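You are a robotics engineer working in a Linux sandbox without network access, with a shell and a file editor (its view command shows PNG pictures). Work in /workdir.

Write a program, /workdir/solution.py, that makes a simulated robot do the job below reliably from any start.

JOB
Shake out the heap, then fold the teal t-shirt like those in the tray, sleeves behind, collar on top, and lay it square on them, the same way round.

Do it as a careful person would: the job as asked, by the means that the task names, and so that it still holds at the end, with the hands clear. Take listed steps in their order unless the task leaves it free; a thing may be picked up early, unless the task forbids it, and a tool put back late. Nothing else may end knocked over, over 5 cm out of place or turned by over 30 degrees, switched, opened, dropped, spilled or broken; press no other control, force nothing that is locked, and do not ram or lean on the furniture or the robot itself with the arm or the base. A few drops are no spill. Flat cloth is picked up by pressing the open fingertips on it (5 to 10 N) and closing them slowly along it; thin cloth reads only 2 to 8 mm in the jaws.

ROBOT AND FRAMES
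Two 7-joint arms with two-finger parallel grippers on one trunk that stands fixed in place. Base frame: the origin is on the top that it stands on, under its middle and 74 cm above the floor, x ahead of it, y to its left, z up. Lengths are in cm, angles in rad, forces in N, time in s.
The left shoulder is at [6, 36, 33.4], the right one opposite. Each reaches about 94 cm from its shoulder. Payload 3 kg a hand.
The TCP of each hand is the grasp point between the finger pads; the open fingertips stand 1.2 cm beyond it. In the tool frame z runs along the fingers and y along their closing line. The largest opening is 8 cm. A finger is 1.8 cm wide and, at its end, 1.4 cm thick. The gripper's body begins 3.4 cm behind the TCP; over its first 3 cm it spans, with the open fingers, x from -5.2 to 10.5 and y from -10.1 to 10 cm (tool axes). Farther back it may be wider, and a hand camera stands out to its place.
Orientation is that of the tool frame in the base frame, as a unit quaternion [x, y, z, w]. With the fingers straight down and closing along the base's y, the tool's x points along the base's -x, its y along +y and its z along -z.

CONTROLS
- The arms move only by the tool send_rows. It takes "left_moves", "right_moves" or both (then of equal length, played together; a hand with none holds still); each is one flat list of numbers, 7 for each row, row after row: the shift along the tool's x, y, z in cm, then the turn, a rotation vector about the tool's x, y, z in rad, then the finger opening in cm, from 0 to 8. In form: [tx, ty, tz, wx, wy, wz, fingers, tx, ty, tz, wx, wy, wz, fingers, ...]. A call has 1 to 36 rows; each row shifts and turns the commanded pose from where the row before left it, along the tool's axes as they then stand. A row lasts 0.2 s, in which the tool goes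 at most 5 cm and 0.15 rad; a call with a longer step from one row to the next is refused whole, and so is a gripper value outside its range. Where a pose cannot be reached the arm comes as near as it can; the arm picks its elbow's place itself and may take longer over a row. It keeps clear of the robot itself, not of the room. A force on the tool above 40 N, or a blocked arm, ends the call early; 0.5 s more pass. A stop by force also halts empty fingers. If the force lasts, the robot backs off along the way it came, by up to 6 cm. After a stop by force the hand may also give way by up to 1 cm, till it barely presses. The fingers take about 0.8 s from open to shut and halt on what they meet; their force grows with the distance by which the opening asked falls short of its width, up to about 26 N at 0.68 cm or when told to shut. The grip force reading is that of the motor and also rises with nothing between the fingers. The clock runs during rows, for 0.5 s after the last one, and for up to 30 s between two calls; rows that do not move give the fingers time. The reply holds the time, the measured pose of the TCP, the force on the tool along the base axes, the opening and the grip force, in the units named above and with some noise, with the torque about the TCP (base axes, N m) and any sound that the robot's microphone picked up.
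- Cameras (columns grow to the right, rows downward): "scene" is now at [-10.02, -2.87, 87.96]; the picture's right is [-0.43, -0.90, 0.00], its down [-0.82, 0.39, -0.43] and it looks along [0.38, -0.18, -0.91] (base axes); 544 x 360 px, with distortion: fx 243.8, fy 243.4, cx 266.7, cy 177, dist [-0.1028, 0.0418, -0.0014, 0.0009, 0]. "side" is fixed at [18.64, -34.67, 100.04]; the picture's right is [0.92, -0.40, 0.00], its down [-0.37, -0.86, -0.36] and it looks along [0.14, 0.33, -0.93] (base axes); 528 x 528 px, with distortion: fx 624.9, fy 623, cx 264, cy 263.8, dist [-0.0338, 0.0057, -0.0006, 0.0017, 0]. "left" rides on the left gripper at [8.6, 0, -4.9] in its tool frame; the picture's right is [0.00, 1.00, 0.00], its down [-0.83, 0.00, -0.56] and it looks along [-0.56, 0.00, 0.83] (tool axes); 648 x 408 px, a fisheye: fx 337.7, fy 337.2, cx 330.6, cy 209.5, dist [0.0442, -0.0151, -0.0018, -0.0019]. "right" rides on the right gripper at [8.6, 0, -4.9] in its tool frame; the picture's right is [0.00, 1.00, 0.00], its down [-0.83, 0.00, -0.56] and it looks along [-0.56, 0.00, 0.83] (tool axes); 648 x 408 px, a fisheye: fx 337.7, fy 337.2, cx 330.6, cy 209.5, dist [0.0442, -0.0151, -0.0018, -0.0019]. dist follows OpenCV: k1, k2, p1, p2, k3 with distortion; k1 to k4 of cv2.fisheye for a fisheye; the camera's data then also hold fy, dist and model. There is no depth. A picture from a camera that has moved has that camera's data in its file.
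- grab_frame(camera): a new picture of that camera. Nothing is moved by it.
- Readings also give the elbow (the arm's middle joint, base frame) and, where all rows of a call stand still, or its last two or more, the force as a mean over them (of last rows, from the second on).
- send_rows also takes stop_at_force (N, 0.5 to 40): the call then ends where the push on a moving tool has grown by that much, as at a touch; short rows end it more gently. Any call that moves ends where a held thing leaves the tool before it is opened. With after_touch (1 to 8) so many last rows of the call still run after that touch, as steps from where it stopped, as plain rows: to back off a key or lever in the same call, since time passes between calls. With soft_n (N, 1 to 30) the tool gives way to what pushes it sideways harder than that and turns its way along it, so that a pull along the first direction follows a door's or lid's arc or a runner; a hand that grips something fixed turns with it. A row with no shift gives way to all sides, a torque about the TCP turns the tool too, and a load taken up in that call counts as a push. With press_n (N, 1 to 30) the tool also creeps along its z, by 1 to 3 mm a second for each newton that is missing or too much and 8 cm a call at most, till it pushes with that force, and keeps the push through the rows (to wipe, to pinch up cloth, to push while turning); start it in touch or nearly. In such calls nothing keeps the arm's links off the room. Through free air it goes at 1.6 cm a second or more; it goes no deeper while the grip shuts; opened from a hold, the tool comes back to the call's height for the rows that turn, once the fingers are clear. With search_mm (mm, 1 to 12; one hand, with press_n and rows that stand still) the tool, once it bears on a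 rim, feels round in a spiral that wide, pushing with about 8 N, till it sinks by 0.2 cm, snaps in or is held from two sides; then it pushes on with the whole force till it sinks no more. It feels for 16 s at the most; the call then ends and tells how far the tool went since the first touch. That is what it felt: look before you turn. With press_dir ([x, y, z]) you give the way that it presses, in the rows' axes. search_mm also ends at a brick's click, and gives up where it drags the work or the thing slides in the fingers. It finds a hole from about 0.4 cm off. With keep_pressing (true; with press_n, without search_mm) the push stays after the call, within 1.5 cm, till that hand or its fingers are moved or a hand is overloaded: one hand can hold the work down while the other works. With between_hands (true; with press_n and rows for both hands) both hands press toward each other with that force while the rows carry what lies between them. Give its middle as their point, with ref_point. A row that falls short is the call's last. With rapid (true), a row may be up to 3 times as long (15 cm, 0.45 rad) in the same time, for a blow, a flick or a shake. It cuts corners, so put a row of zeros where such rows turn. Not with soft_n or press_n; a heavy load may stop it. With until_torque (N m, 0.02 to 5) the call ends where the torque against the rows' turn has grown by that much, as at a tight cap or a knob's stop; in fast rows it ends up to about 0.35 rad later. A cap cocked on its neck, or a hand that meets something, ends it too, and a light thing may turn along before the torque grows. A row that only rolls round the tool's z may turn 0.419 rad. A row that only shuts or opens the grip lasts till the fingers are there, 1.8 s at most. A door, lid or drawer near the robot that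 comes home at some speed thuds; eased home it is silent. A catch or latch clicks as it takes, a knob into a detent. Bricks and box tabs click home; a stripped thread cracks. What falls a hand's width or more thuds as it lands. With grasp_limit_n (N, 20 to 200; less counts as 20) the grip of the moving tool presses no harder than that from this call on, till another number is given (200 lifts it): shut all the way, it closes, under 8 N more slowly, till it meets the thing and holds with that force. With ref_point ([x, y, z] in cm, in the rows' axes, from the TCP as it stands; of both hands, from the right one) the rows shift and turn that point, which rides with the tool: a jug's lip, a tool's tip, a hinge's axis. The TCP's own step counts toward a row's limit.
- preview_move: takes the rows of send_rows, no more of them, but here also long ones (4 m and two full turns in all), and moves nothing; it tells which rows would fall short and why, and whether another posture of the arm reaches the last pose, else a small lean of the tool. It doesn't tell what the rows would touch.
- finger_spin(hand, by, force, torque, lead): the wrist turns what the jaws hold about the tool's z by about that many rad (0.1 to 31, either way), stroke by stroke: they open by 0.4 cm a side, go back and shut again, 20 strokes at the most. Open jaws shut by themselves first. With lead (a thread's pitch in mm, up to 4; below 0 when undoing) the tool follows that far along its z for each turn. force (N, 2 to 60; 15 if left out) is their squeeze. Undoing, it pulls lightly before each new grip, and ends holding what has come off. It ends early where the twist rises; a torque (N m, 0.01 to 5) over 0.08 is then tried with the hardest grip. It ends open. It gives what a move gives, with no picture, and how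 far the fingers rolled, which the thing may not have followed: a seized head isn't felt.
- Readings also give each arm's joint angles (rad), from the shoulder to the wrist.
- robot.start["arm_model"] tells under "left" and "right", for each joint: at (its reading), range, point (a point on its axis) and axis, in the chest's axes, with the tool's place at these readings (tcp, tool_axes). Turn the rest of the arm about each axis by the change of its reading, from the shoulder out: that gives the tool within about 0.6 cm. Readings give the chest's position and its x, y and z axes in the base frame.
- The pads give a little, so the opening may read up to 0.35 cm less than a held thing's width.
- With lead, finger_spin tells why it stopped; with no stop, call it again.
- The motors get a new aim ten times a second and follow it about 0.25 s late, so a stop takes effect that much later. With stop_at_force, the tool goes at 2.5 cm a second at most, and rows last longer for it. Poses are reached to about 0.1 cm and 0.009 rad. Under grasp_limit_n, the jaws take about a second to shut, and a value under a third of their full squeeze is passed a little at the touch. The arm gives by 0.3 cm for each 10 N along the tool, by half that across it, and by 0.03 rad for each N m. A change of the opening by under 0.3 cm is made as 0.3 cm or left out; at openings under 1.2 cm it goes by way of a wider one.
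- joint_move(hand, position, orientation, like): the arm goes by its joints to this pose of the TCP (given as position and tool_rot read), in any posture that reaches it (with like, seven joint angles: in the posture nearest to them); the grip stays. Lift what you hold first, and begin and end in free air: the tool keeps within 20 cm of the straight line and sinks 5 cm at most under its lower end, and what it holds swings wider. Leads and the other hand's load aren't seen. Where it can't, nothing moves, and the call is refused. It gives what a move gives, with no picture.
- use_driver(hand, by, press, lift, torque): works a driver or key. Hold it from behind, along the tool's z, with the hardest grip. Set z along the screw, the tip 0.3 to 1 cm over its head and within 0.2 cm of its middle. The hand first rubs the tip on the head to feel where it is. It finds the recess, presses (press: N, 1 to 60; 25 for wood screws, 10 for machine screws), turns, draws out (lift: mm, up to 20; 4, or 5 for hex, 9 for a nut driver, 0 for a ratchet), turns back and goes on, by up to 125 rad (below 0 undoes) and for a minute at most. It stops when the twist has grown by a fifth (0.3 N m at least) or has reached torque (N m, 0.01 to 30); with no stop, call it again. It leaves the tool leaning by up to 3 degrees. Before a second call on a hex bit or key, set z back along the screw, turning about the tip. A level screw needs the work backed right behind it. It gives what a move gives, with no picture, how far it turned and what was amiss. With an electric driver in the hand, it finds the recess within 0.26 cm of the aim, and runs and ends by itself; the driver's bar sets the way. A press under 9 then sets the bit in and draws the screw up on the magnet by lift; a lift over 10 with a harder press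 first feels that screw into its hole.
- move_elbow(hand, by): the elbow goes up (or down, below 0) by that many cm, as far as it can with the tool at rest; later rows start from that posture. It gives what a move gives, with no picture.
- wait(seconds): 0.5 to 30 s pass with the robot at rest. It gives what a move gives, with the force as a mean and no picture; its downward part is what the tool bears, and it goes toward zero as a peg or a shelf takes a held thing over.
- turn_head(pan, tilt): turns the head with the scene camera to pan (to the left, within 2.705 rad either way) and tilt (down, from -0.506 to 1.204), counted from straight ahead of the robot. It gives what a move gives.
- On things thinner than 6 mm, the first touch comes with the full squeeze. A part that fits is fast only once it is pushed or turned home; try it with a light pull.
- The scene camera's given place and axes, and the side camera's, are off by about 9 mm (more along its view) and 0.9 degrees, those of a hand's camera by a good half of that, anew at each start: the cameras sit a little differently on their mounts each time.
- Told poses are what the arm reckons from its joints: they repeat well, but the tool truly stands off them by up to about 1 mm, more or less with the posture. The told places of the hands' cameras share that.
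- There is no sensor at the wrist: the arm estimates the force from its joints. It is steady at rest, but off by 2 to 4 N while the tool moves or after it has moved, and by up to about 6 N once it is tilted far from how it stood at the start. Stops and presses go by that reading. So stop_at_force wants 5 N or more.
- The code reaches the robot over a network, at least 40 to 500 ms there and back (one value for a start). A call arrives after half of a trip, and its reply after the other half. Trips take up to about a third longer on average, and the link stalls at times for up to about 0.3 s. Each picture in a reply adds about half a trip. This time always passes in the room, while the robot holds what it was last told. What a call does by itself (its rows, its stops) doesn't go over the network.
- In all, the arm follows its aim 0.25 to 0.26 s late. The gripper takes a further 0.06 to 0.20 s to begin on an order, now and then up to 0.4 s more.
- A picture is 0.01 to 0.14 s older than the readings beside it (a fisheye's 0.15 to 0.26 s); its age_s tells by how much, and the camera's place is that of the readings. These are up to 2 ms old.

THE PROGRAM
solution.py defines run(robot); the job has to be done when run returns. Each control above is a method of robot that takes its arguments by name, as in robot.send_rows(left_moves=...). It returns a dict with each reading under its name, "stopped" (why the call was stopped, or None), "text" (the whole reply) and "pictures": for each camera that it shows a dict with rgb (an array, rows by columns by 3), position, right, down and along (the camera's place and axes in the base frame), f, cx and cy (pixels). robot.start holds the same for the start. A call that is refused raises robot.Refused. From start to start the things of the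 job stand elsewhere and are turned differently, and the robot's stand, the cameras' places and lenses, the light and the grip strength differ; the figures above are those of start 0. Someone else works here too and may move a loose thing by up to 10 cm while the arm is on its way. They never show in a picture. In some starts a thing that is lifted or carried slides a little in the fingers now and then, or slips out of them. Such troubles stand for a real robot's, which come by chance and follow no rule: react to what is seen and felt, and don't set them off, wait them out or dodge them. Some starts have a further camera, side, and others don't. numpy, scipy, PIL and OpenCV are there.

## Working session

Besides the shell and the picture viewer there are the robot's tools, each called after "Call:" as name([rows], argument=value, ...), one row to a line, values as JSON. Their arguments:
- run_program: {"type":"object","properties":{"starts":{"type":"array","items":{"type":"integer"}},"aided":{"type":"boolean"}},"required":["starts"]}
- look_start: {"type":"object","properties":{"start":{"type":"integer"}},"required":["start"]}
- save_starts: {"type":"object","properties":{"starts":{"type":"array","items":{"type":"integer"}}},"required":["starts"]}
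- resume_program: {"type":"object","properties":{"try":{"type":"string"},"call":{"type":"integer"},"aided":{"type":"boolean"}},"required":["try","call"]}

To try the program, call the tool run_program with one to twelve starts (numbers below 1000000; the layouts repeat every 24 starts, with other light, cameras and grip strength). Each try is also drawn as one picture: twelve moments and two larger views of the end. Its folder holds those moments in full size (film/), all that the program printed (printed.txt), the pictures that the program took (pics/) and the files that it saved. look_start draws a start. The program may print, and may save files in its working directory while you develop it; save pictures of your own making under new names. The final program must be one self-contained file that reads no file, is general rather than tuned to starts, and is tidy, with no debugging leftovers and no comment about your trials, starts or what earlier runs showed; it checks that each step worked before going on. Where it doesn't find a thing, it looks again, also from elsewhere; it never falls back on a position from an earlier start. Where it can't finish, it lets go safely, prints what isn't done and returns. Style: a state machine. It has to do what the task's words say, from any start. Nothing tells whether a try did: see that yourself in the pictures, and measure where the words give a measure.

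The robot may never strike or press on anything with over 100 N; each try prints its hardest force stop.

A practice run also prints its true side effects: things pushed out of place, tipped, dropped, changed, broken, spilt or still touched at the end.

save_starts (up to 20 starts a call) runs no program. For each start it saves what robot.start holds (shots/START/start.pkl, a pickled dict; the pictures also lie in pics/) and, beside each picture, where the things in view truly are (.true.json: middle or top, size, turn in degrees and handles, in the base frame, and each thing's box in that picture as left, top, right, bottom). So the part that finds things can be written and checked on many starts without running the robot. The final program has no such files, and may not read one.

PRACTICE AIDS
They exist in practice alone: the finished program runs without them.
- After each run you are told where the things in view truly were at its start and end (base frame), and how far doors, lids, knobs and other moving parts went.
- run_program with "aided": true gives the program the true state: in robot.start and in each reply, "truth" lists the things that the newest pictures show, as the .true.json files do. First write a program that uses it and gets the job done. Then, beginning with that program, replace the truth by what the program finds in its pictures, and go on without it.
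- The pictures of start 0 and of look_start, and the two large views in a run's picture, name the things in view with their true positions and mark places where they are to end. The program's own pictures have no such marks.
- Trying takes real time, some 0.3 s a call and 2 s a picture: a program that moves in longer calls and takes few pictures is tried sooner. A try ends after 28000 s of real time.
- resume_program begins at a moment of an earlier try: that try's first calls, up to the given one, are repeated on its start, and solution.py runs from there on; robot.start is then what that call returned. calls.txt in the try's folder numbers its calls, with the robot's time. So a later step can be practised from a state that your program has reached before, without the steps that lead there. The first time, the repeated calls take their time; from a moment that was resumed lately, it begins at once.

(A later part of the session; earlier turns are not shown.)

View /workdir/tmp/o.png

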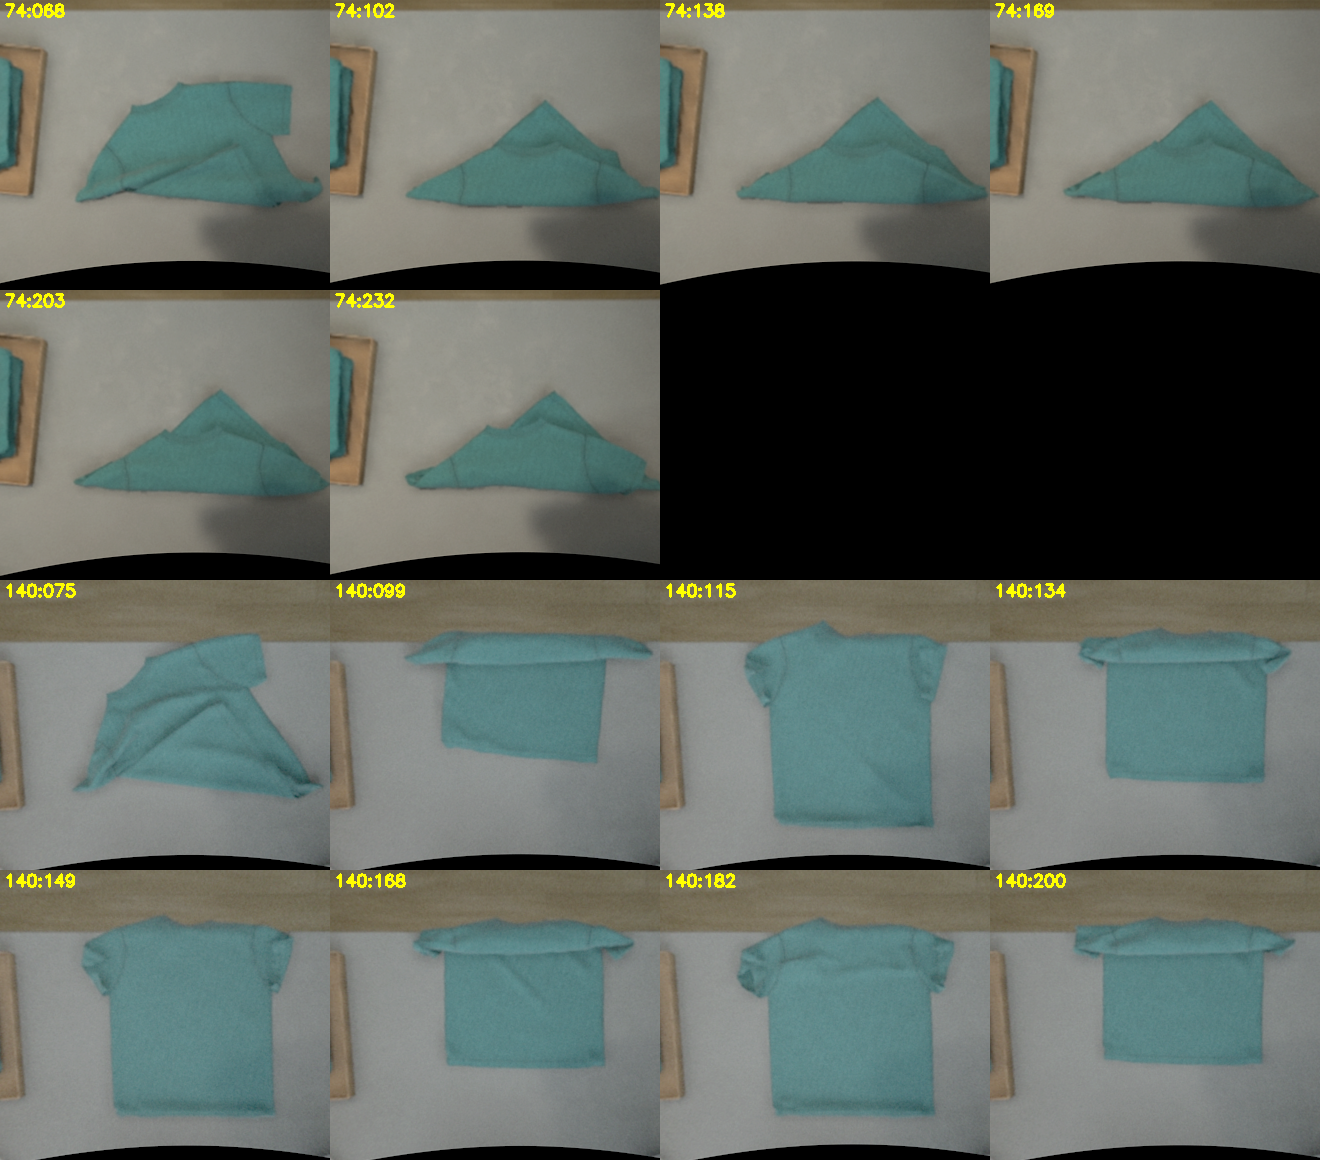

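```bash
cd /workdir && ls && cat build.sh && wc -l dev/*.py && cat dev/job.py
```

```text
__pycache__
build.sh
dev
ex
exp.py
old
pics
runs
shots
solution.py
start0
tmp
#!/bin/bash
cd /workdir
if [ "$1" = final ]; then cat dev/motion.py dev/vision.py dev/job.py | grep -v '#D$' > solution.py
else cat dev/motion.py dev/vision.py dev/job.py dev/dbg.py > solution.py; fi
python3 -m py_compile solution.py && wc -l solution.py
  125 dev/base.py
   14 dev/dbg.py
   20 dev/e1.py
   64 dev/e2.py
   28 dev/e3.py
   22 dev/e4.py
   91 dev/e5.py
   29 dev/e6.py
   32 dev/f1.py
   55 dev/f2.py
   31 dev/f3.py
   31 dev/f4.py
   23 dev/f5.py
   16 dev/f6.py
   22 dev/f7.py
  116 dev/h.py
  741 dev/job.py
   18 dev/lib2.py
  218 dev/motion.py
  156 dev/vision.py
 1852 total


def find_neck(patch, origin, angle):
    """Refines where the neckline of a shirt with this hem lies: its dip and the misfit."""
    origin, angle, misfit = patch.fit(NECK_SHAPE, origin, angle)
    return local_frame(origin, angle)[0](NECK_DIP), misfit


def box_of(patch, angle):
    """The rectangle round a folded shirt that points about this way: middle, angle, width and length."""
    to_local = local_frame(patch.middle, angle)[1]
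    uv = to_local(patch.outline)
    low, high = uv[:, 1].min(), uv[:, 1].max()
    flanks = [uv[(uv[:, 1] > low + 4) & (uv[:, 1] < high - 4) & (uv[:, 0] * s > 0)] for s in (1, -1)]
    if min(map(len, flanks)) < 10:
        raise Setback("the shirt has no straight sides")
    lines = [np.polyfit(flank[:, 1], flank[:, 0], 1) for flank in flanks]
    slope, offset = np.mean(lines, 0)
    origin = local_frame(patch.middle, angle)[0]([offset, 0])
    to_base, to_local = local_frame(origin, angle + np.arctan(slope))
    low, high = np.quantile(to_local(patch.outline)[:, 1], [0.02, 0.98])
    return to_base([0, (low + high) / 2]), wrap(angle + np.arctan(slope)), lines[0][1] - lines[1][1], high - low


def sighting(view, patch):
    """The picture and the pixel at which it shows the middle of this patch's print."""
    return view.picture, project(view.picture, np.array([*patch.motif.mean(0), view.height]), view.mount)


def reprojection(sightings, point, mount):
    return np.ravel([project(picture, point, mount) - pixel for picture, pixel in sightings])


def calibrate(sightings, guess):
    """The camera's shift and turn on its bracket, and the place of a mark, from its pixels in several pictures."""
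    def misfit(p):
        return np.concatenate([reprojection(sightings, p[6:], p[:6]) / 0.6, p[:3] / [0.3, 0.3, 0.7], p[3:6] / 0.006,
                               (p[6:] - guess) / 2.0])
    p = least_squares(misfit, [0, 0, 0, 0, 0, 0, *guess], x_scale=[1, 1, 1, 0.02, 0.02, 0.02, 1, 1, 1]).x
    log("calibrate", p[:3], p[3:6] * 57.3, p[6:], misfit(p)[:2 * len(sightings)] * 0.6)  #D
    return p[:6], p[6:]


# ---------------------------------------------------------------- two hands

# Both hands facing each other across a point: half their span, the way that is ahead for them,
# their lean that way, and how much higher than the point the left one is.
Bar = namedtuple("Bar", "x y z half angle lean tilt", defaults=(0.0, 0.0, 0.0))

PARKED = np.array([41.0, -76.0, 28.0, 0.2, 0.0, 0.0])
APART = {"left": np.array([46.0, 30.0, 28.0, -0.8, 0.0, 0.0]), "right": PARKED}


def clearance(poses):
    """How near the two arms come to each other, as seen from above."""
    left, right = (np.vstack([np.linspace(SHOULDER[s], poses[s][:3] - HAND_LENGTH * finger_axis(poses[s][4:]), 16),
                              poses[s][:3]])[:, :2] for s in SIDES)
    return np.linalg.norm(left[:, None] - right, axis=-1).min()


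def tightness(poses, swings):
    """By how much the arms pass nearer to each other in these swings than is safe or than they stand at the ends."""
    gaps = []
    for side, goal in swings:
        gaps += [clearance({**poses, side: pose}) for pose in np.linspace(poses[side], goal, 9)]
        poses = {**poses, side: goal}
    return max(round(min(26.0, gaps[0], gaps[-1]) - min(gaps) - 1.0), 0)


def raised(poses, rise):
    """These poses this much higher, and as much farther ahead as the arms need for that."""
    def added_strain(option):
        return round(sum(max(pose_strain(s, option[s]) - pose_strain(s, poses[s]), 0) for s in poses), 1)
    return min(({s: p + [ahead, 0, rise, 0, 0, 0] for s, p in poses.items()} for ahead in range(16)), key=added_strain)


def bar_poses(bar):
    middle, out = np.array(bar[:3]), np.array([*(bar.half * heading(bar.angle + np.pi / 2)), bar.tilt])
    return easy_poses({s: (middle + SIGN[s] * out, bar.angle - SIGN[s] * np.pi / 2) for s in SIDES},
                      lean=bar.lean * heading(bar.angle))


def facing(left, right):
    """Pinch spots for two hands that face each other and close across the line between them."""
    angle = angle_of(left - right) - np.pi / 2
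    return {"left": (left, wrap(angle) - np.pi / 2), "right": (right, wrap(angle) + np.pi / 2)}


def cramped(spots):
    """Grows as a hand has to work nearer to its own shoulder."""
    return -min(np.linalg.norm(spots[s][0] - SHOULDER[s][:2]) for s in SIDES)


def pairings(a, b):
    """The ways to share two points between the hands without crossing the arms, the roomiest first."""
    return sorted((facing(left, right) for left, right in ((a, b), (b, a)) if left[1] - right[1] > -8), key=cramped)


def pinch_poses(spots, height):
    """The hands' poses for pinching at these spots, or None where an arm cannot stand so."""
    poses = easy_poses({s: ([*point, height], yaw) for s, (point, yaw) in spots.items()}, level=True)
    if any(pose_strain(s, p) > 1.2 or abs(p[3] - middle_yaw(s, p)) > 2.7 for s, p in poses.items()):
        log("strained", poses)  #D
        return None
    return poses


# ---------------------------------------------------------------- the job

NEAREST = 21.0               # both hands can work side by side from this far ahead
VIEW_RANGE = np.array([[30.0, -22.0], [55.0, 12.0]])      # where the left camera can look straight down from high up
HELD_GAP = 0.1               # the jaws read at least this with cloth in them
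MOST_HANGS, MOST_MISSES, TIME_LIMIT = 12, 9, 1800.0
TIME_LIMIT = 450.0  #D


class Job:
    """Each state does one step, checks it and returns the next state."""

    def __init__(self, robot):
        self.robot = robot
        self.arms = Arms(robot)
        self.mount = np.zeros(6)
        self.pile_middle = self.pile_angle = self.pile_size = self.pile_print = None
        self.pile_top = 4.0
        self.lane = None                    # y of the line along which the shirt is laid out
        self.edge = NEAREST + 43.0          # x at which the table ends
        self.sight = self.shirt = None      # the newest view with the shirt in it, and its patch there
        self.axis = None                    # its hem's middle and the way to its collar
        self.handle = None                  # a corner to hang it from, and the way inward from there
        self.grips = None                   # where the hands let go of it last
        self.front_up = False
        self.hangs = self.lays = self.pulls = self.misses = 0
        self.failed = self.trouble = None   # the last state that failed, and why

    @property
    def near(self):
        """The x at which the hem is to lie."""
        return np.clip(self.edge - 41.0, NEAREST, NEAREST + 2.5)

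    @property
    def collar_hangs(self):
        """Whether the collar of the spread shirt hangs over the table's end, out of sight."""
        return self.axis[0][0] + NECK_PEAK[1] > self.edge + 3.5

    def beyond_pile(self, points):
        """How far these points lie outside the pile's outline."""
        uv = local_frame(self.pile_middle, self.pile_angle)[1](points)
        return np.max(np.abs(uv) - np.array(self.pile_size) / 2, axis=-1)

    # ------------------------------------------------------------ moving

    def move(self, paths, **options):
        if not self.arms.move(paths, **options):
            raise Setback(self.arms.read["stopped"] or "a pose was out of reach")

    def reach(self, goal):
        """Swings the arms to these poses in the order that keeps them farthest apart; tells whether there was a way."""
        orders = [list(goal.items())]
        if len(goal) == 2:
            orders += [orders[0][::-1]] + [[(b, APART[b]), (a, goal[a]), (b, goal[b])] for a, b in (SIDES, SIDES[::-1])]
        orders.sort(key=lambda swings: tightness({s: self.arms.pose(s) for s in SIDES}, swings))
        return any(all(self.arms.swing(side, pose) for side, pose in swings) for swings in orders)

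    def travel(self, goal):
        if not self.reach(goal):
            raise Miss("there is no way for the arms")

    def pinch(self, choices, opening, height=2.2, doubt=0.0):
        """Pinches the cloth at the first set of spots within reach, feeling down for it by up to doubt."""
        for spots in choices:
            low = pinch_poses(spots, height)
            if low is None:
                continue
            descent = {s: [raised(low, rise)[s] for rise in (8.0, 3.0, 0.0)] for s in spots}
            if self.reach(raised(low, 12.0)) and self.arms.can_move(descent):
                break
        else:
            raise Miss("no place to pinch is within reach")
        self.move(descent, step=4.2, opening=opening)
        self.close_on_cloth(spots, opening, 7 + int(3 * doubt))
        say(self.arms, "pinched")  #D
        self.arms.move({s: [self.arms.pose(s) + [0, 0, 1.2, 0, 0, 0]] for s in spots})
        if min(self.arms.gap(s) for s in spots) < HELD_GAP:
            raise Miss("the pinch caught no cloth")

    def close_on_cloth(self, sides, opening, rests):
        """Presses the open fingertips down and closes them slowly; after a stop by force, goes on from there."""
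        for _ in range(4):
            steps = [opening] * rests + list(np.arange(opening, 0, -0.45)[1:]) if opening > 1.2 else []
            if self.arms.fingers(sides, steps + [0, 0, 0], press_n=5):
                return
            opening, rests = min(self.arms.gap(s) for s in sides), 2
        raise Miss("the pinch was stopped")

    def check_hold(self, sides):
        if min(self.arms.gap(s) for s in sides) < HELD_GAP:
            raise Setback("the cloth has left the fingers")

    def lift(self, sides, rise):
        self.move({s: [p] for s, p in raised({s: self.arms.pose(s) for s in sides}, rise).items()})

    def release(self, sides, opening=3.5):
        self.arms.fingers(sides, [opening] * 4)
        self.lift(sides, 11.0)

    def shake(self, sides):
        self.move({s: [self.arms.pose(s) - [0, 0, d, 0, 0, 0] for d in (9, 9, 0, 0)] * 2 for s in sides},
                  step=14.0, rapid=True, rest=1)
        self.check_hold(sides)

    def bar(self):
        """Where the two hands are."""
        left, right = (self.arms.pose(s) for s in SIDES)
        middle, out = (left + right) / 2, (left - right) / 2
        angle = wrap(angle_of(out) - np.pi / 2)
        return Bar(*middle[:3], np.hypot(*out[:2]), angle, middle[4:] @ heading(angle), out[2])

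    def carry(self, stations, step=4.6, **options):
        """Takes both hands through these stations as if they held a bar."""
        poses = []
        for start, end in zip([self.bar(), *stations], stations):
            way = Bar(*np.subtract(end, start))
            length = np.linalg.norm(way[:3]) + abs(way.angle) * Bar(*end).half + abs(way.half)
            count = int(max(length / step, abs(way.angle) / 0.12)) + 2
            poses += [bar_poses(Bar(*station)) for station in np.linspace(start, end, count)[1:]]
        self.move({s: [p[s] for p in poses] for s in SIDES}, **options)

    def let_go(self):
        """Sets down whatever the hands still hold, in the middle of the table, and lifts them clear."""
        arms = self.arms
        shut = [s for s in SIDES if arms.opening[s] < 1]
        holding = [s for s in shut if arms.gap(s) >= HELD_GAP and arms.pose(s)[2] > 6]
        try:
            for side in set(shut) - set(holding):
                arms.fingers([side], [4.0] * 4)
            for side in SIDES:
                pose = arms.pose(side)
                if side not in holding and pose[2] < 12:
                    pose[:2] += 4.0 * unit((pose - arms.pose(OTHER[side]))[:2])
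                    arms.move({side: [raised({side: pose}, 11.0)[side]]}, 2.5)
            if len(holding) == 2:
                self.carry([Bar(x, self.lane, z, self.bar().half) for x, z in ((56, 40), (32, 5))])
            elif holding:
                side, free = holding[0], OTHER[holding[0]]
                self.lift([side], max(40.0 - arms.pose(side)[2], 0))
                self.travel({free: APART[free]})
                self.move({side: [easy_pose(side, [44, self.lane + SIGN[side] * y, z], -SIGN[side] * np.pi / 2)
                                  for y, z in ((-12, 46), (14, 6))]})
        finally:
            if holding:
                self.release(holding, 4.0)

    # ------------------------------------------------------------ looking

    def view(self, side, plane):
        before = self.arms.read[side + "_position"]  #D
        self.arms.read = self.robot.wait(seconds=0.5)
        if np.linalg.norm(np.subtract(before, self.arms.read[side + "_position"])) > 0.05: log("unsettled", np.subtract(before, self.arms.read[side + "_position"]))  #D
        reply = self.robot.grab_frame(camera=side)
        truth(reply)  #D
        return TopView(reply["pictures"][side], plane, self.mount if side == "left" else np.zeros(6))

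    def look(self, target, height, plane=0.4, yaw=0.0, slant=0.0):
        self.travel({"right": PARKED, "left": viewing_pose("left", target, height, yaw, slant)})
        return self.view("left", plane)

    def loose_patch(self, view, least=150):
        """The largest teal patch that is not just the pile."""
        for patch in view.patches:
            if patch.area > least and (np.linalg.norm(patch.middle - self.pile_middle) > 14 or patch.area > 640):
                return patch
        return None

    def find_shirt(self, near, height=60.0):
        """Looks at the shirt from above; where it is missed or cut off, looks again from elsewhere."""
        places, patch = [(x, y) for y in VIEW_RANGE[:, 1] for x in VIEW_RANGE[:, 0]], None
        for _ in range(6):
            self.sight = self.look(near, height)
            patch = self.loose_patch(self.sight)
            if patch is not None:
                middle = np.clip((patch.points.min(0) + patch.points.max(0)) / 2, *VIEW_RANGE)
                if not patch.cut or np.linalg.norm(middle - near) < 1.5:
                    break
                near, height = middle, 62.0
            elif places:
                near = np.array(places.pop(0))
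            else:
                break
        if patch is None:
            raise Setback("the shirt is not to be seen on the table")
        self.shirt = patch
        return patch

    def pile_patch(self, view):
        """The patch that looks like a folded shirt with its print on top."""
< truncated lines 336-508 >
...ef inspect(self):
        """Looks at how the shirt lies and chooses what to do with it."""
        try:
            patch = self.find_shirt(np.array([self.near + 22, self.lane]))
        except Setback:
            return self.check
        origin, angle, misfit = find_hem(patch)
        log("inspect area", patch.area, "cut", patch.cut, "hem", origin, np.degrees(wrap(angle)), misfit, "motif", patch.motif_area, "edge", self.edge)  #D
        self.axis, self.front_up = (origin, wrap(angle)), patch.motif_area > 4
        if self.beyond_pile(patch.points).min() < 0:
            return self.shake_out
        if self.follow_pile(self.sight.picture):
            self.choose_lane()
        hem_shows = misfit < 0.75 and patch.area > 650
        if hem_shows and not self.front_up and abs(wrap(angle)) < 0.25:
            if self.lies_flat():
                return self.fold_left
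            if origin[0] > self.near + 2 and self.pulls < 2 and self.misses < 3:
                return self.draw_flat
        if self.lays > 4 or self.misses > 2 or not (hem_shows or self.grips):
            return self.shake_out
        return self.take_sleeves if hem_shows else self.take_corners

    def take_corners(self):
        """Takes the sleeve that hung lowest and the one that was held; hangs the shirt anew if they do not show."""
        corners = self.shirt.corners()
        across = heading(angle_of(self.grips[0] - self.grips[1]) + np.pi / 2)
        held = [min(corners, key=lambda c: np.linalg.norm(c[0] - grip) - 3 * c[2]) for grip in self.grips]
        lowest = max(corners, key=lambda c: abs((c[0] - held[0][0]) @ across) + 4 * c[2])
        hem, sleeve = sorted(held, key=lambda c: np.linalg.norm(c[0] - lowest[0]))
        misfit = abs(np.linalg.norm(lowest[0] - sleeve[0]) - 48.0) + 0.6 * abs(np.linalg.norm(lowest[0] - hem[0]) - 32.0)
        log("corners", misfit, hem[0], sleeve[0], lowest[0])  #D
        if misfit > 6.0 or self.shirt.area < 780:
            return self.shake_out
        self.pinch(pairings(*(point + (1.7 + 0.5 * self.misses) * inward for point, inward, _ in (sleeve, lowest))), 4.0)
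        return self.lay_out

    def take_sleeves(self):
        """Takes the shirt's left sleeve with the left hand and its right one with the other; else hangs it anew."""
        origin, angle = self.axis
        to_base = local_frame(origin, angle)[0]
        side = -1 if self.front_up or abs(angle) > 2.0 else 1
        inset = (1.0 + 0.3 * self.misses) * np.array([1.6, 0.7])
        left, right = (to_base((self.sleeve_tip(s) - inset) * [s, 1]) for s in (side, -side))
        if left[1] - right[1] < 5:
            inward = unit(right - left)
            self.handle = left - 2.0 * inward, inward
            return self.shake_out
        self.pinch([facing(left, right)], 4.0)
        return self.lay_out

    def lay_out(self):
        """Lays the shirt, held by its sleeves, away from the robot, hem first and back up.
        The last stretch draws back, so that the collar comes to lie beyond the sleeves."""
        end = np.clip(self.edge - 3.0, NEAREST + 33.0, self.near + 36.5)
        self.lay(0.8, 23.4, [(end - 27.0, 37.0), (end + 3.0, 14.5), (end + 2.5, 9.0), (end, 3.0)])
        return self.inspect

    def hem_corner(self, side):
        """Where to pinch a corner of the hem: side 1 is to the left of the way to the collar, -1 to the right."""
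        to_base = local_frame(*self.axis)[0]
        inward = unit(to_base([-side, 1]) - to_base([0, 0]))
        outside = to_base([side * HEM_CORNER[0], 0]) - 2 * inward
        corner = self.shirt.outline[np.argmin(np.linalg.norm(self.shirt.outline - outside, axis=1))]
        return corner + (2.1 + 0.4 * self.misses) * inward

    def sleeve_tip(self, side):
        """The outermost point of a sleeve: how far it lies to its side and up from the hem."""
        uv = local_frame(*self.axis)[1](self.shirt.outline) * [side, 1]
        return uv[np.argmax(uv @ [1, 0.45])]

    def draw_flat(self):
        """Lifts the hem till the pleats fall out of the body, and draws it back to its place."""
        slack = np.clip(CUFF_HIGH[1] - np.mean([self.sleeve_tip(s)[1] for s in (1, -1)]), 0, 14)
        self.pinch([facing(self.hem_corner(1), self.hem_corner(-1))], 3.5)
        self.pulls += 1
        x, y, _, half, angle = self.bar()[:5]
        top = np.clip(self.edge - 33.0, 25.0, 32.0)
        ahead, line = top - 3.5 - slack, self.shirt.middle[1]
        track = [(x + ahead, top), (self.near + 11.0, 12.0), (self.near + 4.0, 3.0), (self.near + 2.0, 2.8)]
        self.carry([Bar(x + 0.5 * ahead, y, 12.0, half, angle)] + [Bar(x, line, z, half) for x, z in track], 3.5, rest=1)
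        self.check_hold(SIDES)
        self.release(SIDES)
        self.misses = 0
        return self.inspect

    def fold_side(self, side, crease):
        """Folds one side with its sleeve onto the back, along a crease this far from the middle line."""
        origin, angle = self.axis
        to_base = local_frame(origin, angle)[0]
        far, near = SIDES[::side]
        inset = 0.4 * self.misses
        grips = {far: self.sleeve_tip(side) - [1.5 + inset, 1.0], near: np.array([14.4 - inset, 2.0 + inset])}
        log("side", side, grips[far])  #D
        self.pinch([{s: (to_base(grips[s] * [side, 1]), angle) for s in SIDES}], 3.5)
        paths = {}
        for hand in SIDES:
            (u, v), short = grips[hand], 1.7 if hand == far else 1.2
            flap = u - crease
            paths[hand] = [np.array([*to_base([side * (crease + a * flap + b * short), v]), z + c * flap, angle, 0, 0])
                           for a, b, z, c in ((0.6, 0, 1.5, 0.6), (-0.1, 0.2, 1.5, 0.75), (-0.7, 0.7, 2, 0.4), (-1, 1, 2.8, 0))]
        self.move(paths, step=2.5, rest=1)
        self.check_hold(SIDES)
        self.release(SIDES, 3.0)
        self.misses = 0

    def fold_left(self):
        self.fold_side(1, self.pile_size[0] / 2 + 0.3)
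        return self.fold_right

    def fold_right(self):
        """Makes sure that the left side lies folded, and folds the right one so that the width comes out right."""
        origin, angle = self.axis
        patch = self.find_shirt(origin + 22 * heading(angle), 56.0)
        origin, angle, misfit = patch.fit(RIGHT_HEM_SHAPE if self.collar_hangs else HALF_FOLDED_SHAPE, origin, angle)
        crease = self.pile_size[0] / 2 + 0.3
        excess = local_frame(origin, angle)[1](patch.outline)[:, 0].max() - crease
        log("half", origin - self.axis[0], np.degrees(angle - self.axis[1]), misfit, excess + crease)  #D
        if misfit > 0.9 or excess > 3.2:
            raise Setback("the left side is not folded in")
        self.axis = origin, angle
        self.fold_side(-1, crease - 0.8 * np.clip(excess - 0.2, -1.0, 1.5))
        return self.fold_hem

    def measure(self, near, height):
        """Looks at the partly folded shirt: finds its near end, and tells its width, length and what sticks out."""
        patch = self.find_shirt(near, height)
        middle, angle, width, length = box_of(patch, self.axis[1])
        to_base, to_local = local_frame(middle, angle)
        u, v = to_local(patch.outline).T
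        start = np.median(v[(np.abs(u) < 7.5) & (v < 0)])
        self.axis = to_base([0, start]), angle
        log("measure", *self.axis, "width", width, "length", v.max() - start, "out", np.abs(u).max() - width / 2)  #D
        return width, v.max() - start, np.abs(u).max() - width / 2

    def fold_hem(self):
        """Makes sure that both sides lie folded, and folds the hem up to the shoulders.
        A collar that hangs over the table's end is drawn in first, by lifting the hem straight up."""
        width, length, sticking_out = self.measure(self.axis[0] + 22 * heading(self.axis[1]), 56.0)
        length = NECK_PEAK[1] + 1.0 if self.collar_hangs else length
        if abs(width - self.pile_size[0] - 0.7) > 3.0 or abs(length - NECK_PEAK[1]) > 3 or sticking_out > 2.0:
            raise Setback("the sides are not folded neatly")
        origin, angle = self.axis
        to_base = local_frame(origin, angle)[0]
        half, inset = width / 2 - 1.9, 2.2 + 0.4 * self.misses
        self.pinch([facing(to_base([half, inset]), to_base([-half, inset]))], 4.5, 2.6, 0.4)
        end = min(2 * (length - self.pile_size[1]) - 5.0, length - 3.7)
        drawn, start = (5.0, (inset, 14.0)) if self.collar_hangs else (0.0, (0.15 * end, 8.0))
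        self.carry([Bar(*to_base([0, start[0]]), start[1], half, angle)], 1.0)
        arc = [(0.35, 13, 0), (0.57, 13.5, -0.1), (0.8, 9, -0.25), (1.0, 4.2, -0.3)]
        self.carry([Bar(*to_base([0, a * end - drawn]), z, half, angle, lean) for a, z, lean in arc], 3.0, rest=1)
        say(self.arms, "landed")  #D
        self.check_hold(SIDES)
        self.release(SIDES, 3.5)
        self.axis, self.misses = (to_base([0, length / 2 - drawn]), angle), 0
        return self.stack

    def stack(self):
        """Lifts the packet by its fold and lays it on the pile, turned over so that the collar is on top."""
        self.find_pile(self.pile_middle)
        strip_angle = self.axis[1]
        width, length, sticking_out = self.measure(self.axis[0] + 11 * heading(strip_angle), 38.0)
        if self.axis[0][0] + length > self.edge + 3.0:
            length = max(length, self.pile_size[1])
        if abs(width - self.pile_size[0] - 1.3) > 3.0 or abs(length - self.pile_size[1] - 1.0) > 3.5 or sticking_out > 2.0:
            raise Setback("the hem is not folded up neatly")
        origin, angle = self.axis[0], (self.axis[1] + strip_angle) / 2
        to_base = local_frame(origin, angle)[0]
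        half = width / 2 - 2.0
        self.pinch([facing(to_base([half, 2.0]), to_base([-half, 2.0]))], 5.0, 3.0, 0.8)
        self.carry([Bar(*to_base([0, v]), z, half, angle) for v, z in ((3, 8), (9, 18), (14, 25), (14, 31))], 3.5, rest=4)
        self.check_hold(SIDES)
        say(self.arms, "lifted")  #D
        skew = self.skew()
        for station in np.linspace(self.bar(), self.over_pile(half, skew, -15.7, 25.5, -0.3), 4)[1:]:
            self.carry([station], 3.5)
            self.arms.raise_elbows()
        say(self.arms, "over")  #D
        if self.follow_pile(self.view("left", self.pile_top).picture):
            self.carry([self.over_pile(half, skew, -15.7, 25.5, -0.3)], 3.5, rest=2)
        self.check_hold(SIDES)
        track = (-15.0, 21.5, -0.3), (-10.3, 17.5, -0.3), (-3.2, 10.5, -0.2), (2.7, 5.0, -0.1), (7.5, 3.2, 0.0)
        self.carry([self.over_pile(half, skew, *point) for point in track], 2.5, rest=1)
        say(self.arms, "stacked")  #D
        self.arms.fingers(SIDES, [3.5] * 3)
        self.carry([self.over_pile(half, skew, 8.8, z) for z in (4.4, 12.0)], 2.0)
        self.misses = 0
        return self.check

    def skew(self):
        """The angle by which the lifted packet hangs to the left in the grip, from the shoulder that each hand sees."""
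        bar, shoulders = self.bar(), []
        for side in SIDES:
            patches = self.view(side, bar.z - 18.0).patches
            if not patches:
                return 0.0
            out, ahead = (local_frame(bar[:2], bar.angle)[1](patches[0].outline) * [SIGN[side], 1]).T
            end = out > out.max() - 5.5
            shoulders.append(out[end & (ahead <= max(ahead[end].min(), (ahead[end].min() + ahead[end].max()) / 2 - 0.5))].max())
        log("skew", np.array(shoulders))  #D
        return np.clip((shoulders[0] - shoulders[1] + 0.2) / 25.0, -0.16, 0.16)

    def over_pile(self, half, skew, ahead, above, lean=0.0):
        """The station of the hands this far ahead of the pile's middle and above its top, set against the packet's skew."""
        point = self.pile_middle + ahead * heading(self.pile_angle)
        tipped = np.arctan2(max(ahead + 13.0, 0), above)
        return Bar(*point, self.pile_top + 0.9 + above, half, self.pile_angle + skew * np.sin(tipped), lean,
                   -skew * half * np.cos(tipped))

    def check(self):
        """Makes sure that the pile has grown by a shirt that lies square on it, the same way round."""
        sightings = []
        for shift in (-16.0, 0.0):
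            view = self.look(self.pile_middle + [0, shift], 42.0, self.pile_top + 1.5)
            patch = min(view.patches, key=lambda p: np.linalg.norm(p.middle - self.pile_middle), default=None)
            if patch is None:
                raise Setback("the pile is not to be seen")
            if patch.motif_area > 8:
                sightings.append(sighting(view, patch))
        self.shirt = patch
        if len(sightings) < 2:
            return self.shake_out
        mark = least_squares(lambda p: reprojection(sightings, p, self.mount), [*self.pile_print, self.pile_top]).x
        to_local = local_frame(self.pile_middle, self.pile_angle)[1]
        aside, along = to_local(mark[:2]) - to_local(self.pile_print)
        overhang = self.beyond_pile(patch.outline).max()
        uv = to_local(patch.outline)  #D
        log("check", uv.min(0), uv.max(0), patch.area, patch.motif_area, "print", aside, along, mark[2] - self.pile_top, "overhang", overhang)  #D
        if mark[2] < self.pile_top + 0.7 and overhang < 2.0:
            raise Setback("the shirt is neither on the table nor on the pile")
        if overhang > 3.3 or abs(aside) > 2.3 or abs(along) > 4.3:
            return self.shake_out
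        pb = local_frame(self.pile_middle, self.pile_angle)[0]  #D
        self.travel({"left": np.array([*pb([-18, 0]), 16, self.pile_angle + 0.9, *(heading(self.pile_angle + 1.57) * 0.3)])}); self.robot.grab_frame(camera="left")  #D
        return None

    def recover(self):
        """Frees the hands after a step that failed and chooses where to go on."""
        self.let_go()
        if self.lane is None:
            return self.survey
        if not isinstance(self.trouble, Miss):
            self.grips = None
        elif self.misses < 4 and self.failed in (self.fold_right, self.fold_hem, self.stack):
            return self.failed
        return self.inspect

    def step(self, state):
        """Runs one state and returns the next."""
        say(self.arms, "STATE " + state.__name__)  #D
        try:
            return state()
        except (Setback, self.robot.Refused) as trouble:
            log("SETBACK", trouble)  #D
            self.failed, self.trouble, self.misses = state, trouble, self.misses + 1
            return self.recover

    def withdraw(self):
        self.let_go()
        self.travel(APART)

    def worth_going_on(self):
        return self.hangs <= MOST_HANGS and self.misses <= MOST_MISSES and self.arms.read["clock"] < TIME_LIMIT


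def run(robot):
    job = Job(robot)
    state = job.survey
    while state is not None and job.worth_going_on():
        state = job.step(state)
    if state is not None:
        print(f"Not done: the shirt does not lie folded on the pile ({job.trouble or 'it would not lie flat'}).")
    job.step(job.withdraw)
```

```bash
cd /workdir && sed -n 330,512p dev/job.py
```

```text
            marks = marks[np.linalg.norm(marks - np.median(marks, 0), axis=1) < 6]
        shift = marks.mean(0) - self.pile_print if len(marks) > 330 else np.zeros(2)
        log("follow", len(marks), shift)  #D
        if np.linalg.norm(shift) < 2.0:
            return False
        self.pile_middle, self.pile_print = self.pile_middle + shift, self.pile_print + shift
        return True

    def choose_lane(self):
        """Puts the lane a little to the right, where both wrists stay well bent and the fingers have room beside the tray."""
        pinches = np.array([(NEAREST + 7.0, 22.0), (NEAREST + 31.0, 24.5), (NEAREST + 38.0, 23.5)])
        self.lane = next((y for y in np.arange(-8.0, -14.0, -0.5) if self.beyond_pile(pinches + [0, y]).min() > 10), -14.0)
        log("lane", self.lane)  #D

    # ------------------------------------------------------------ states

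    def survey(self):
        """Finds the pile, learns from its print how the hand camera sits, and finds the table's end and the heap."""
        self.find_pile(np.array([45.0, 36.0]))
        sightings = []
        for shift, height, yaw, slant in ((0, 24, -1.5, 0.8), (0, 24, 1.5, 0.8), (-20, 30, 0, 0), (-8, 58, 0, 0), (0, 38, 0, 0)):
            view = self.look(self.pile_middle + [0, shift], height, self.pile_top, yaw, slant)
            patch = self.pile_patch(view)
            if patch is not None and np.linalg.norm(patch.motif.mean(0) - self.pile_print) < 4.5:
                sightings.append(sighting(view, patch))
        if len(sightings) < 3:
            raise Setback("the pile did not stay in view")
        self.mount, mark = calibrate(sightings, np.array([*self.pile_print, self.pile_top]))
        self.pile_top = mark[2]
        self.find_pile(self.pile_middle)
        self.choose_lane()
        self.edge = self.look(np.array([56.0, self.lane]), 50.0, 0.0).table_end(self.lane)
        log("edge", self.edge)  #D
        self.find_shirt(np.array([34.0, self.lane - 12]), 55.0)
        return self.shake_out

    def shake_out(self):
        """Takes the shirt by one corner."""
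        corners = [c[:2] for c in self.shirt.corners() if self.beyond_pile(c[0]) > 8 and c[0][0] < self.edge - 2][:5]
        if not corners:
            return self.take_back
        corners = list(np.roll(corners, -self.misses, axis=0))
        corners = [self.handle] + corners if self.handle else corners
        self.handle = None
        self.pinch([{"left": (p + 2.0 * d, wrap(angle_of(d), middle_yaw("left", p), np.pi))} for p, d in corners], 4.5)
        return self.hang

    def take_back(self):
        """Takes the shirt where it lies on the pile."""
        over = self.shirt.points[self.beyond_pile(self.shirt.points) > 2]
        to_base, to_local = local_frame(self.pile_middle, self.pile_angle)
        room = np.array(self.pile_size) / 2 - 4
        offset = np.clip(to_local(over.mean(0)), -room, room) if len(over) > 100 else np.array([0, room[1]])
        self.travel({"right": PARKED})
        self.pinch([{"left": (to_base(offset * (1 - 0.5 * (self.misses % 3))), self.pile_angle - np.pi / 2)}],
                   4.5, self.pile_top + 3.2, 1.5)
        self.lift(["left"], 25.0)
        return self.hang

    def hang(self):
        """Shakes the shirt in one hand and draws it out over the table."""
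        self.hangs, self.lays, self.grips = self.hangs + 1, 0, None
        self.lift(["left"], 10.0)
        self.move({"left": [easy_pose("left", [44, -18, 56], -np.pi / 2)]})
        self.arms.raise_elbows()
        self.shake(["left"])
        self.move({"left": [easy_pose("left", [44, y, z], -np.pi / 2) for y, z in ((-27, 49), (-14, 39), (2, 25), (16, 10))]})
        self.check_hold(["left"])
        return self.take_end

    def take_end(self):
        """Takes the end that hung lowest with the other hand; if the shirt hung doubled, hangs it anew from there."""
        hand = self.arms.pose("left")[:2]
        for attempt, distance in enumerate((34, 28, 34, 22)):
            self.travel({"right": viewing_pose("right", hand - [0, distance], 36.0, 1.2, 0.3)})
            patch = self.loose_patch(self.view("right", 0.8), 40)
            if patch is None:
                continue
            end = patch.outline[np.argmax(np.linalg.norm(patch.outline - hand, axis=1))]
            inward = unit(patch.points[np.linalg.norm(patch.points - end, axis=1) < 4].mean(0) - end)
            log("tail", end, inward)  #D
            if np.linalg.norm(end - hand) < (40.0 if self.hangs % 3 else 33.0):
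                self.release(["left"])
                self.travel({"right": PARKED})
                self.shirt, self.handle = patch, (end, inward)
                return self.shake_out
            point = end + (1.8 + 0.5 * attempt) * inward
            try:
                self.pinch([{"right": (point, wrap(angle_of(hand - point), np.pi / 2))}], 4.5)
            except Miss:
                self.release(["right"])
                continue
            self.check_hold(SIDES)
            return self.open_out
        raise Setback("the shirt's end could not be taken")

    def lay(self, slack, widest, track):
        """Lifts the shirt by the two held corners, shakes it and lays it down along a track of (x, z)."""
        self.lays, self.pulls, self.grips = self.lays + 1, 0, None
        x, y, z, half, angle = self.bar()[:5]
        taut = min(half + slack, widest)
        lane = self.lane - max(taut - 22.5, 0)
        self.carry([Bar(np.clip(x, 32, 52), y, z + 9, half, angle), Bar(50, lane, 43, taut)], rest=1)
        self.check_hold(SIDES)
        self.arms.raise_elbows()
        self.shake(SIDES)
        say(self.arms, "up")  #D
        stations = [Bar(x, lane, z, taut) for x, z in track]
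        self.carry(stations[:1], rest=3)
        self.carry(stations[1:], rest=1)
        say(self.arms, "laid")  #D
        self.check_hold(SIDES)
        self.release(SIDES)
        self.misses = 0

    def open_out(self):
        """Lays the shirt, held at two far corners, toward the robot, so that its other corners show."""
        self.lay(1.5, 26.0, [(self.near + 41.7, 37.0), (self.near + 7.7, 3.0)])
        self.grips = [self.arms.pose(s)[:2] for s in SIDES]
        return self.inspect

    def lies_flat(self):
        """Whether the shirt lies spread in its place; if so, its axis is set from hem and neck."""
        origin, angle = self.axis
        tips = np.array([self.sleeve_tip(s) for s in (1, -1)])
        log("tips", tips)  #D
        if not (-2 < origin[0] - self.near < 4 and tips[:, 0].min() > 21.0 and tips[:, 1].min() > 29.0):
            return False
        if not self.collar_hangs:
            neck, misfit = find_neck(self.shirt, origin, angle)
            skew, length = local_frame(origin, angle)[1](neck)
            log("neck", skew, length, misfit)  #D
            if misfit > 1.0 or abs(skew) > 3 or not -2.0 < length - NECK_DIP[1] < 2.2:
                return False
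            angle = angle_of(neck - origin)
        shoulders = local_frame(origin, angle)[0]([(u, min(38.5, self.edge - origin[0] - 0.5)) for u in (10, -10)])
        self.axis = origin, angle
        return self.shirt.depth(shoulders).min() > 0

    def inspect(self):
        """Looks at how the shirt lies and chooses what to do with it."""
        try:
            patch = self.find_shirt(np.array([self.near + 22, self.lane]))
        except Setback:
            return self.check
        origin, angle, misfit = find_hem(patch)
        log("inspect area", patch.area, "cut", patch.cut, "hem", origin, np.degrees(wrap(angle)), misfit, "motif", patch.motif_area, "edge", self.edge)  #D
        self.axis, self.front_up = (origin, wrap(angle)), patch.motif_area > 4
        if self.beyond_pile(patch.points).min() < 0:
            return self.shake_out
        if self.follow_pile(self.sight.picture):
            self.choose_lane()
        hem_shows = misfit < 0.75 and patch.area > 650
        if hem_shows and not self.front_up and abs(wrap(angle)) < 0.25:
            if self.lies_flat():
                return self.fold_left
            if origin[0] > self.near + 2 and self.pulls < 2 and self.misses < 3:
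                return self.draw_flat
        if self.lays > 4 or self.misses > 2 or not (hem_shows or self.grips):
            return self.shake_out
        return self.take_sleeves if hem_shows else self.take_corners

    def take_corners(self):
        """Takes the sleeve that hung lowest and the one that was held; hangs the shirt anew if they do not show."""
        corners = self.shirt.corners()
        across = heading(angle_of(self.grips[0] - self.grips[1]) + np.pi / 2)
        held = [min(corners, key=lambda c: np.linalg.norm(c[0] - grip) - 3 * c[2]) for grip in self.grips]
        lowest = max(corners, key=lambda c: abs((c[0] - held[0][0]) @ across) + 4 * c[2])
        hem, sleeve = sorted(held, key=lambda c: np.linalg.norm(c[0] - lowest[0]))
        misfit = abs(np.linalg.norm(lowest[0] - sleeve[0]) - 48.0) + 0.6 * abs(np.linalg.norm(lowest[0] - hem[0]) - 32.0)
        log("corners", misfit, hem[0], sleeve[0], lowest[0])  #D
        if misfit > 6.0 or self.shirt.area < 780:
            return self.shake_out
        self.pinch(pairings(*(point + (1.7 + 0.5 * self.misses) * inward for point, inward, _ in (sleeve, lowest))), 4.0)
        return self.lay_out

    def take_sleeves(self):
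        """Takes the shirt's left sleeve with the left hand and its right one with the other; else hangs it anew."""
        origin, angle = self.axis
        to_base = local_frame(origin, angle)[0]
        side = -1 if self.front_up or abs(angle) > 2.0 else 1
        inset = (1.0 + 0.3 * self.misses) * np.array([1.6, 0.7])
        left, right = (to_base((self.sleeve_tip(s) - inset) * [s, 1]) for s in (side, -side))
```

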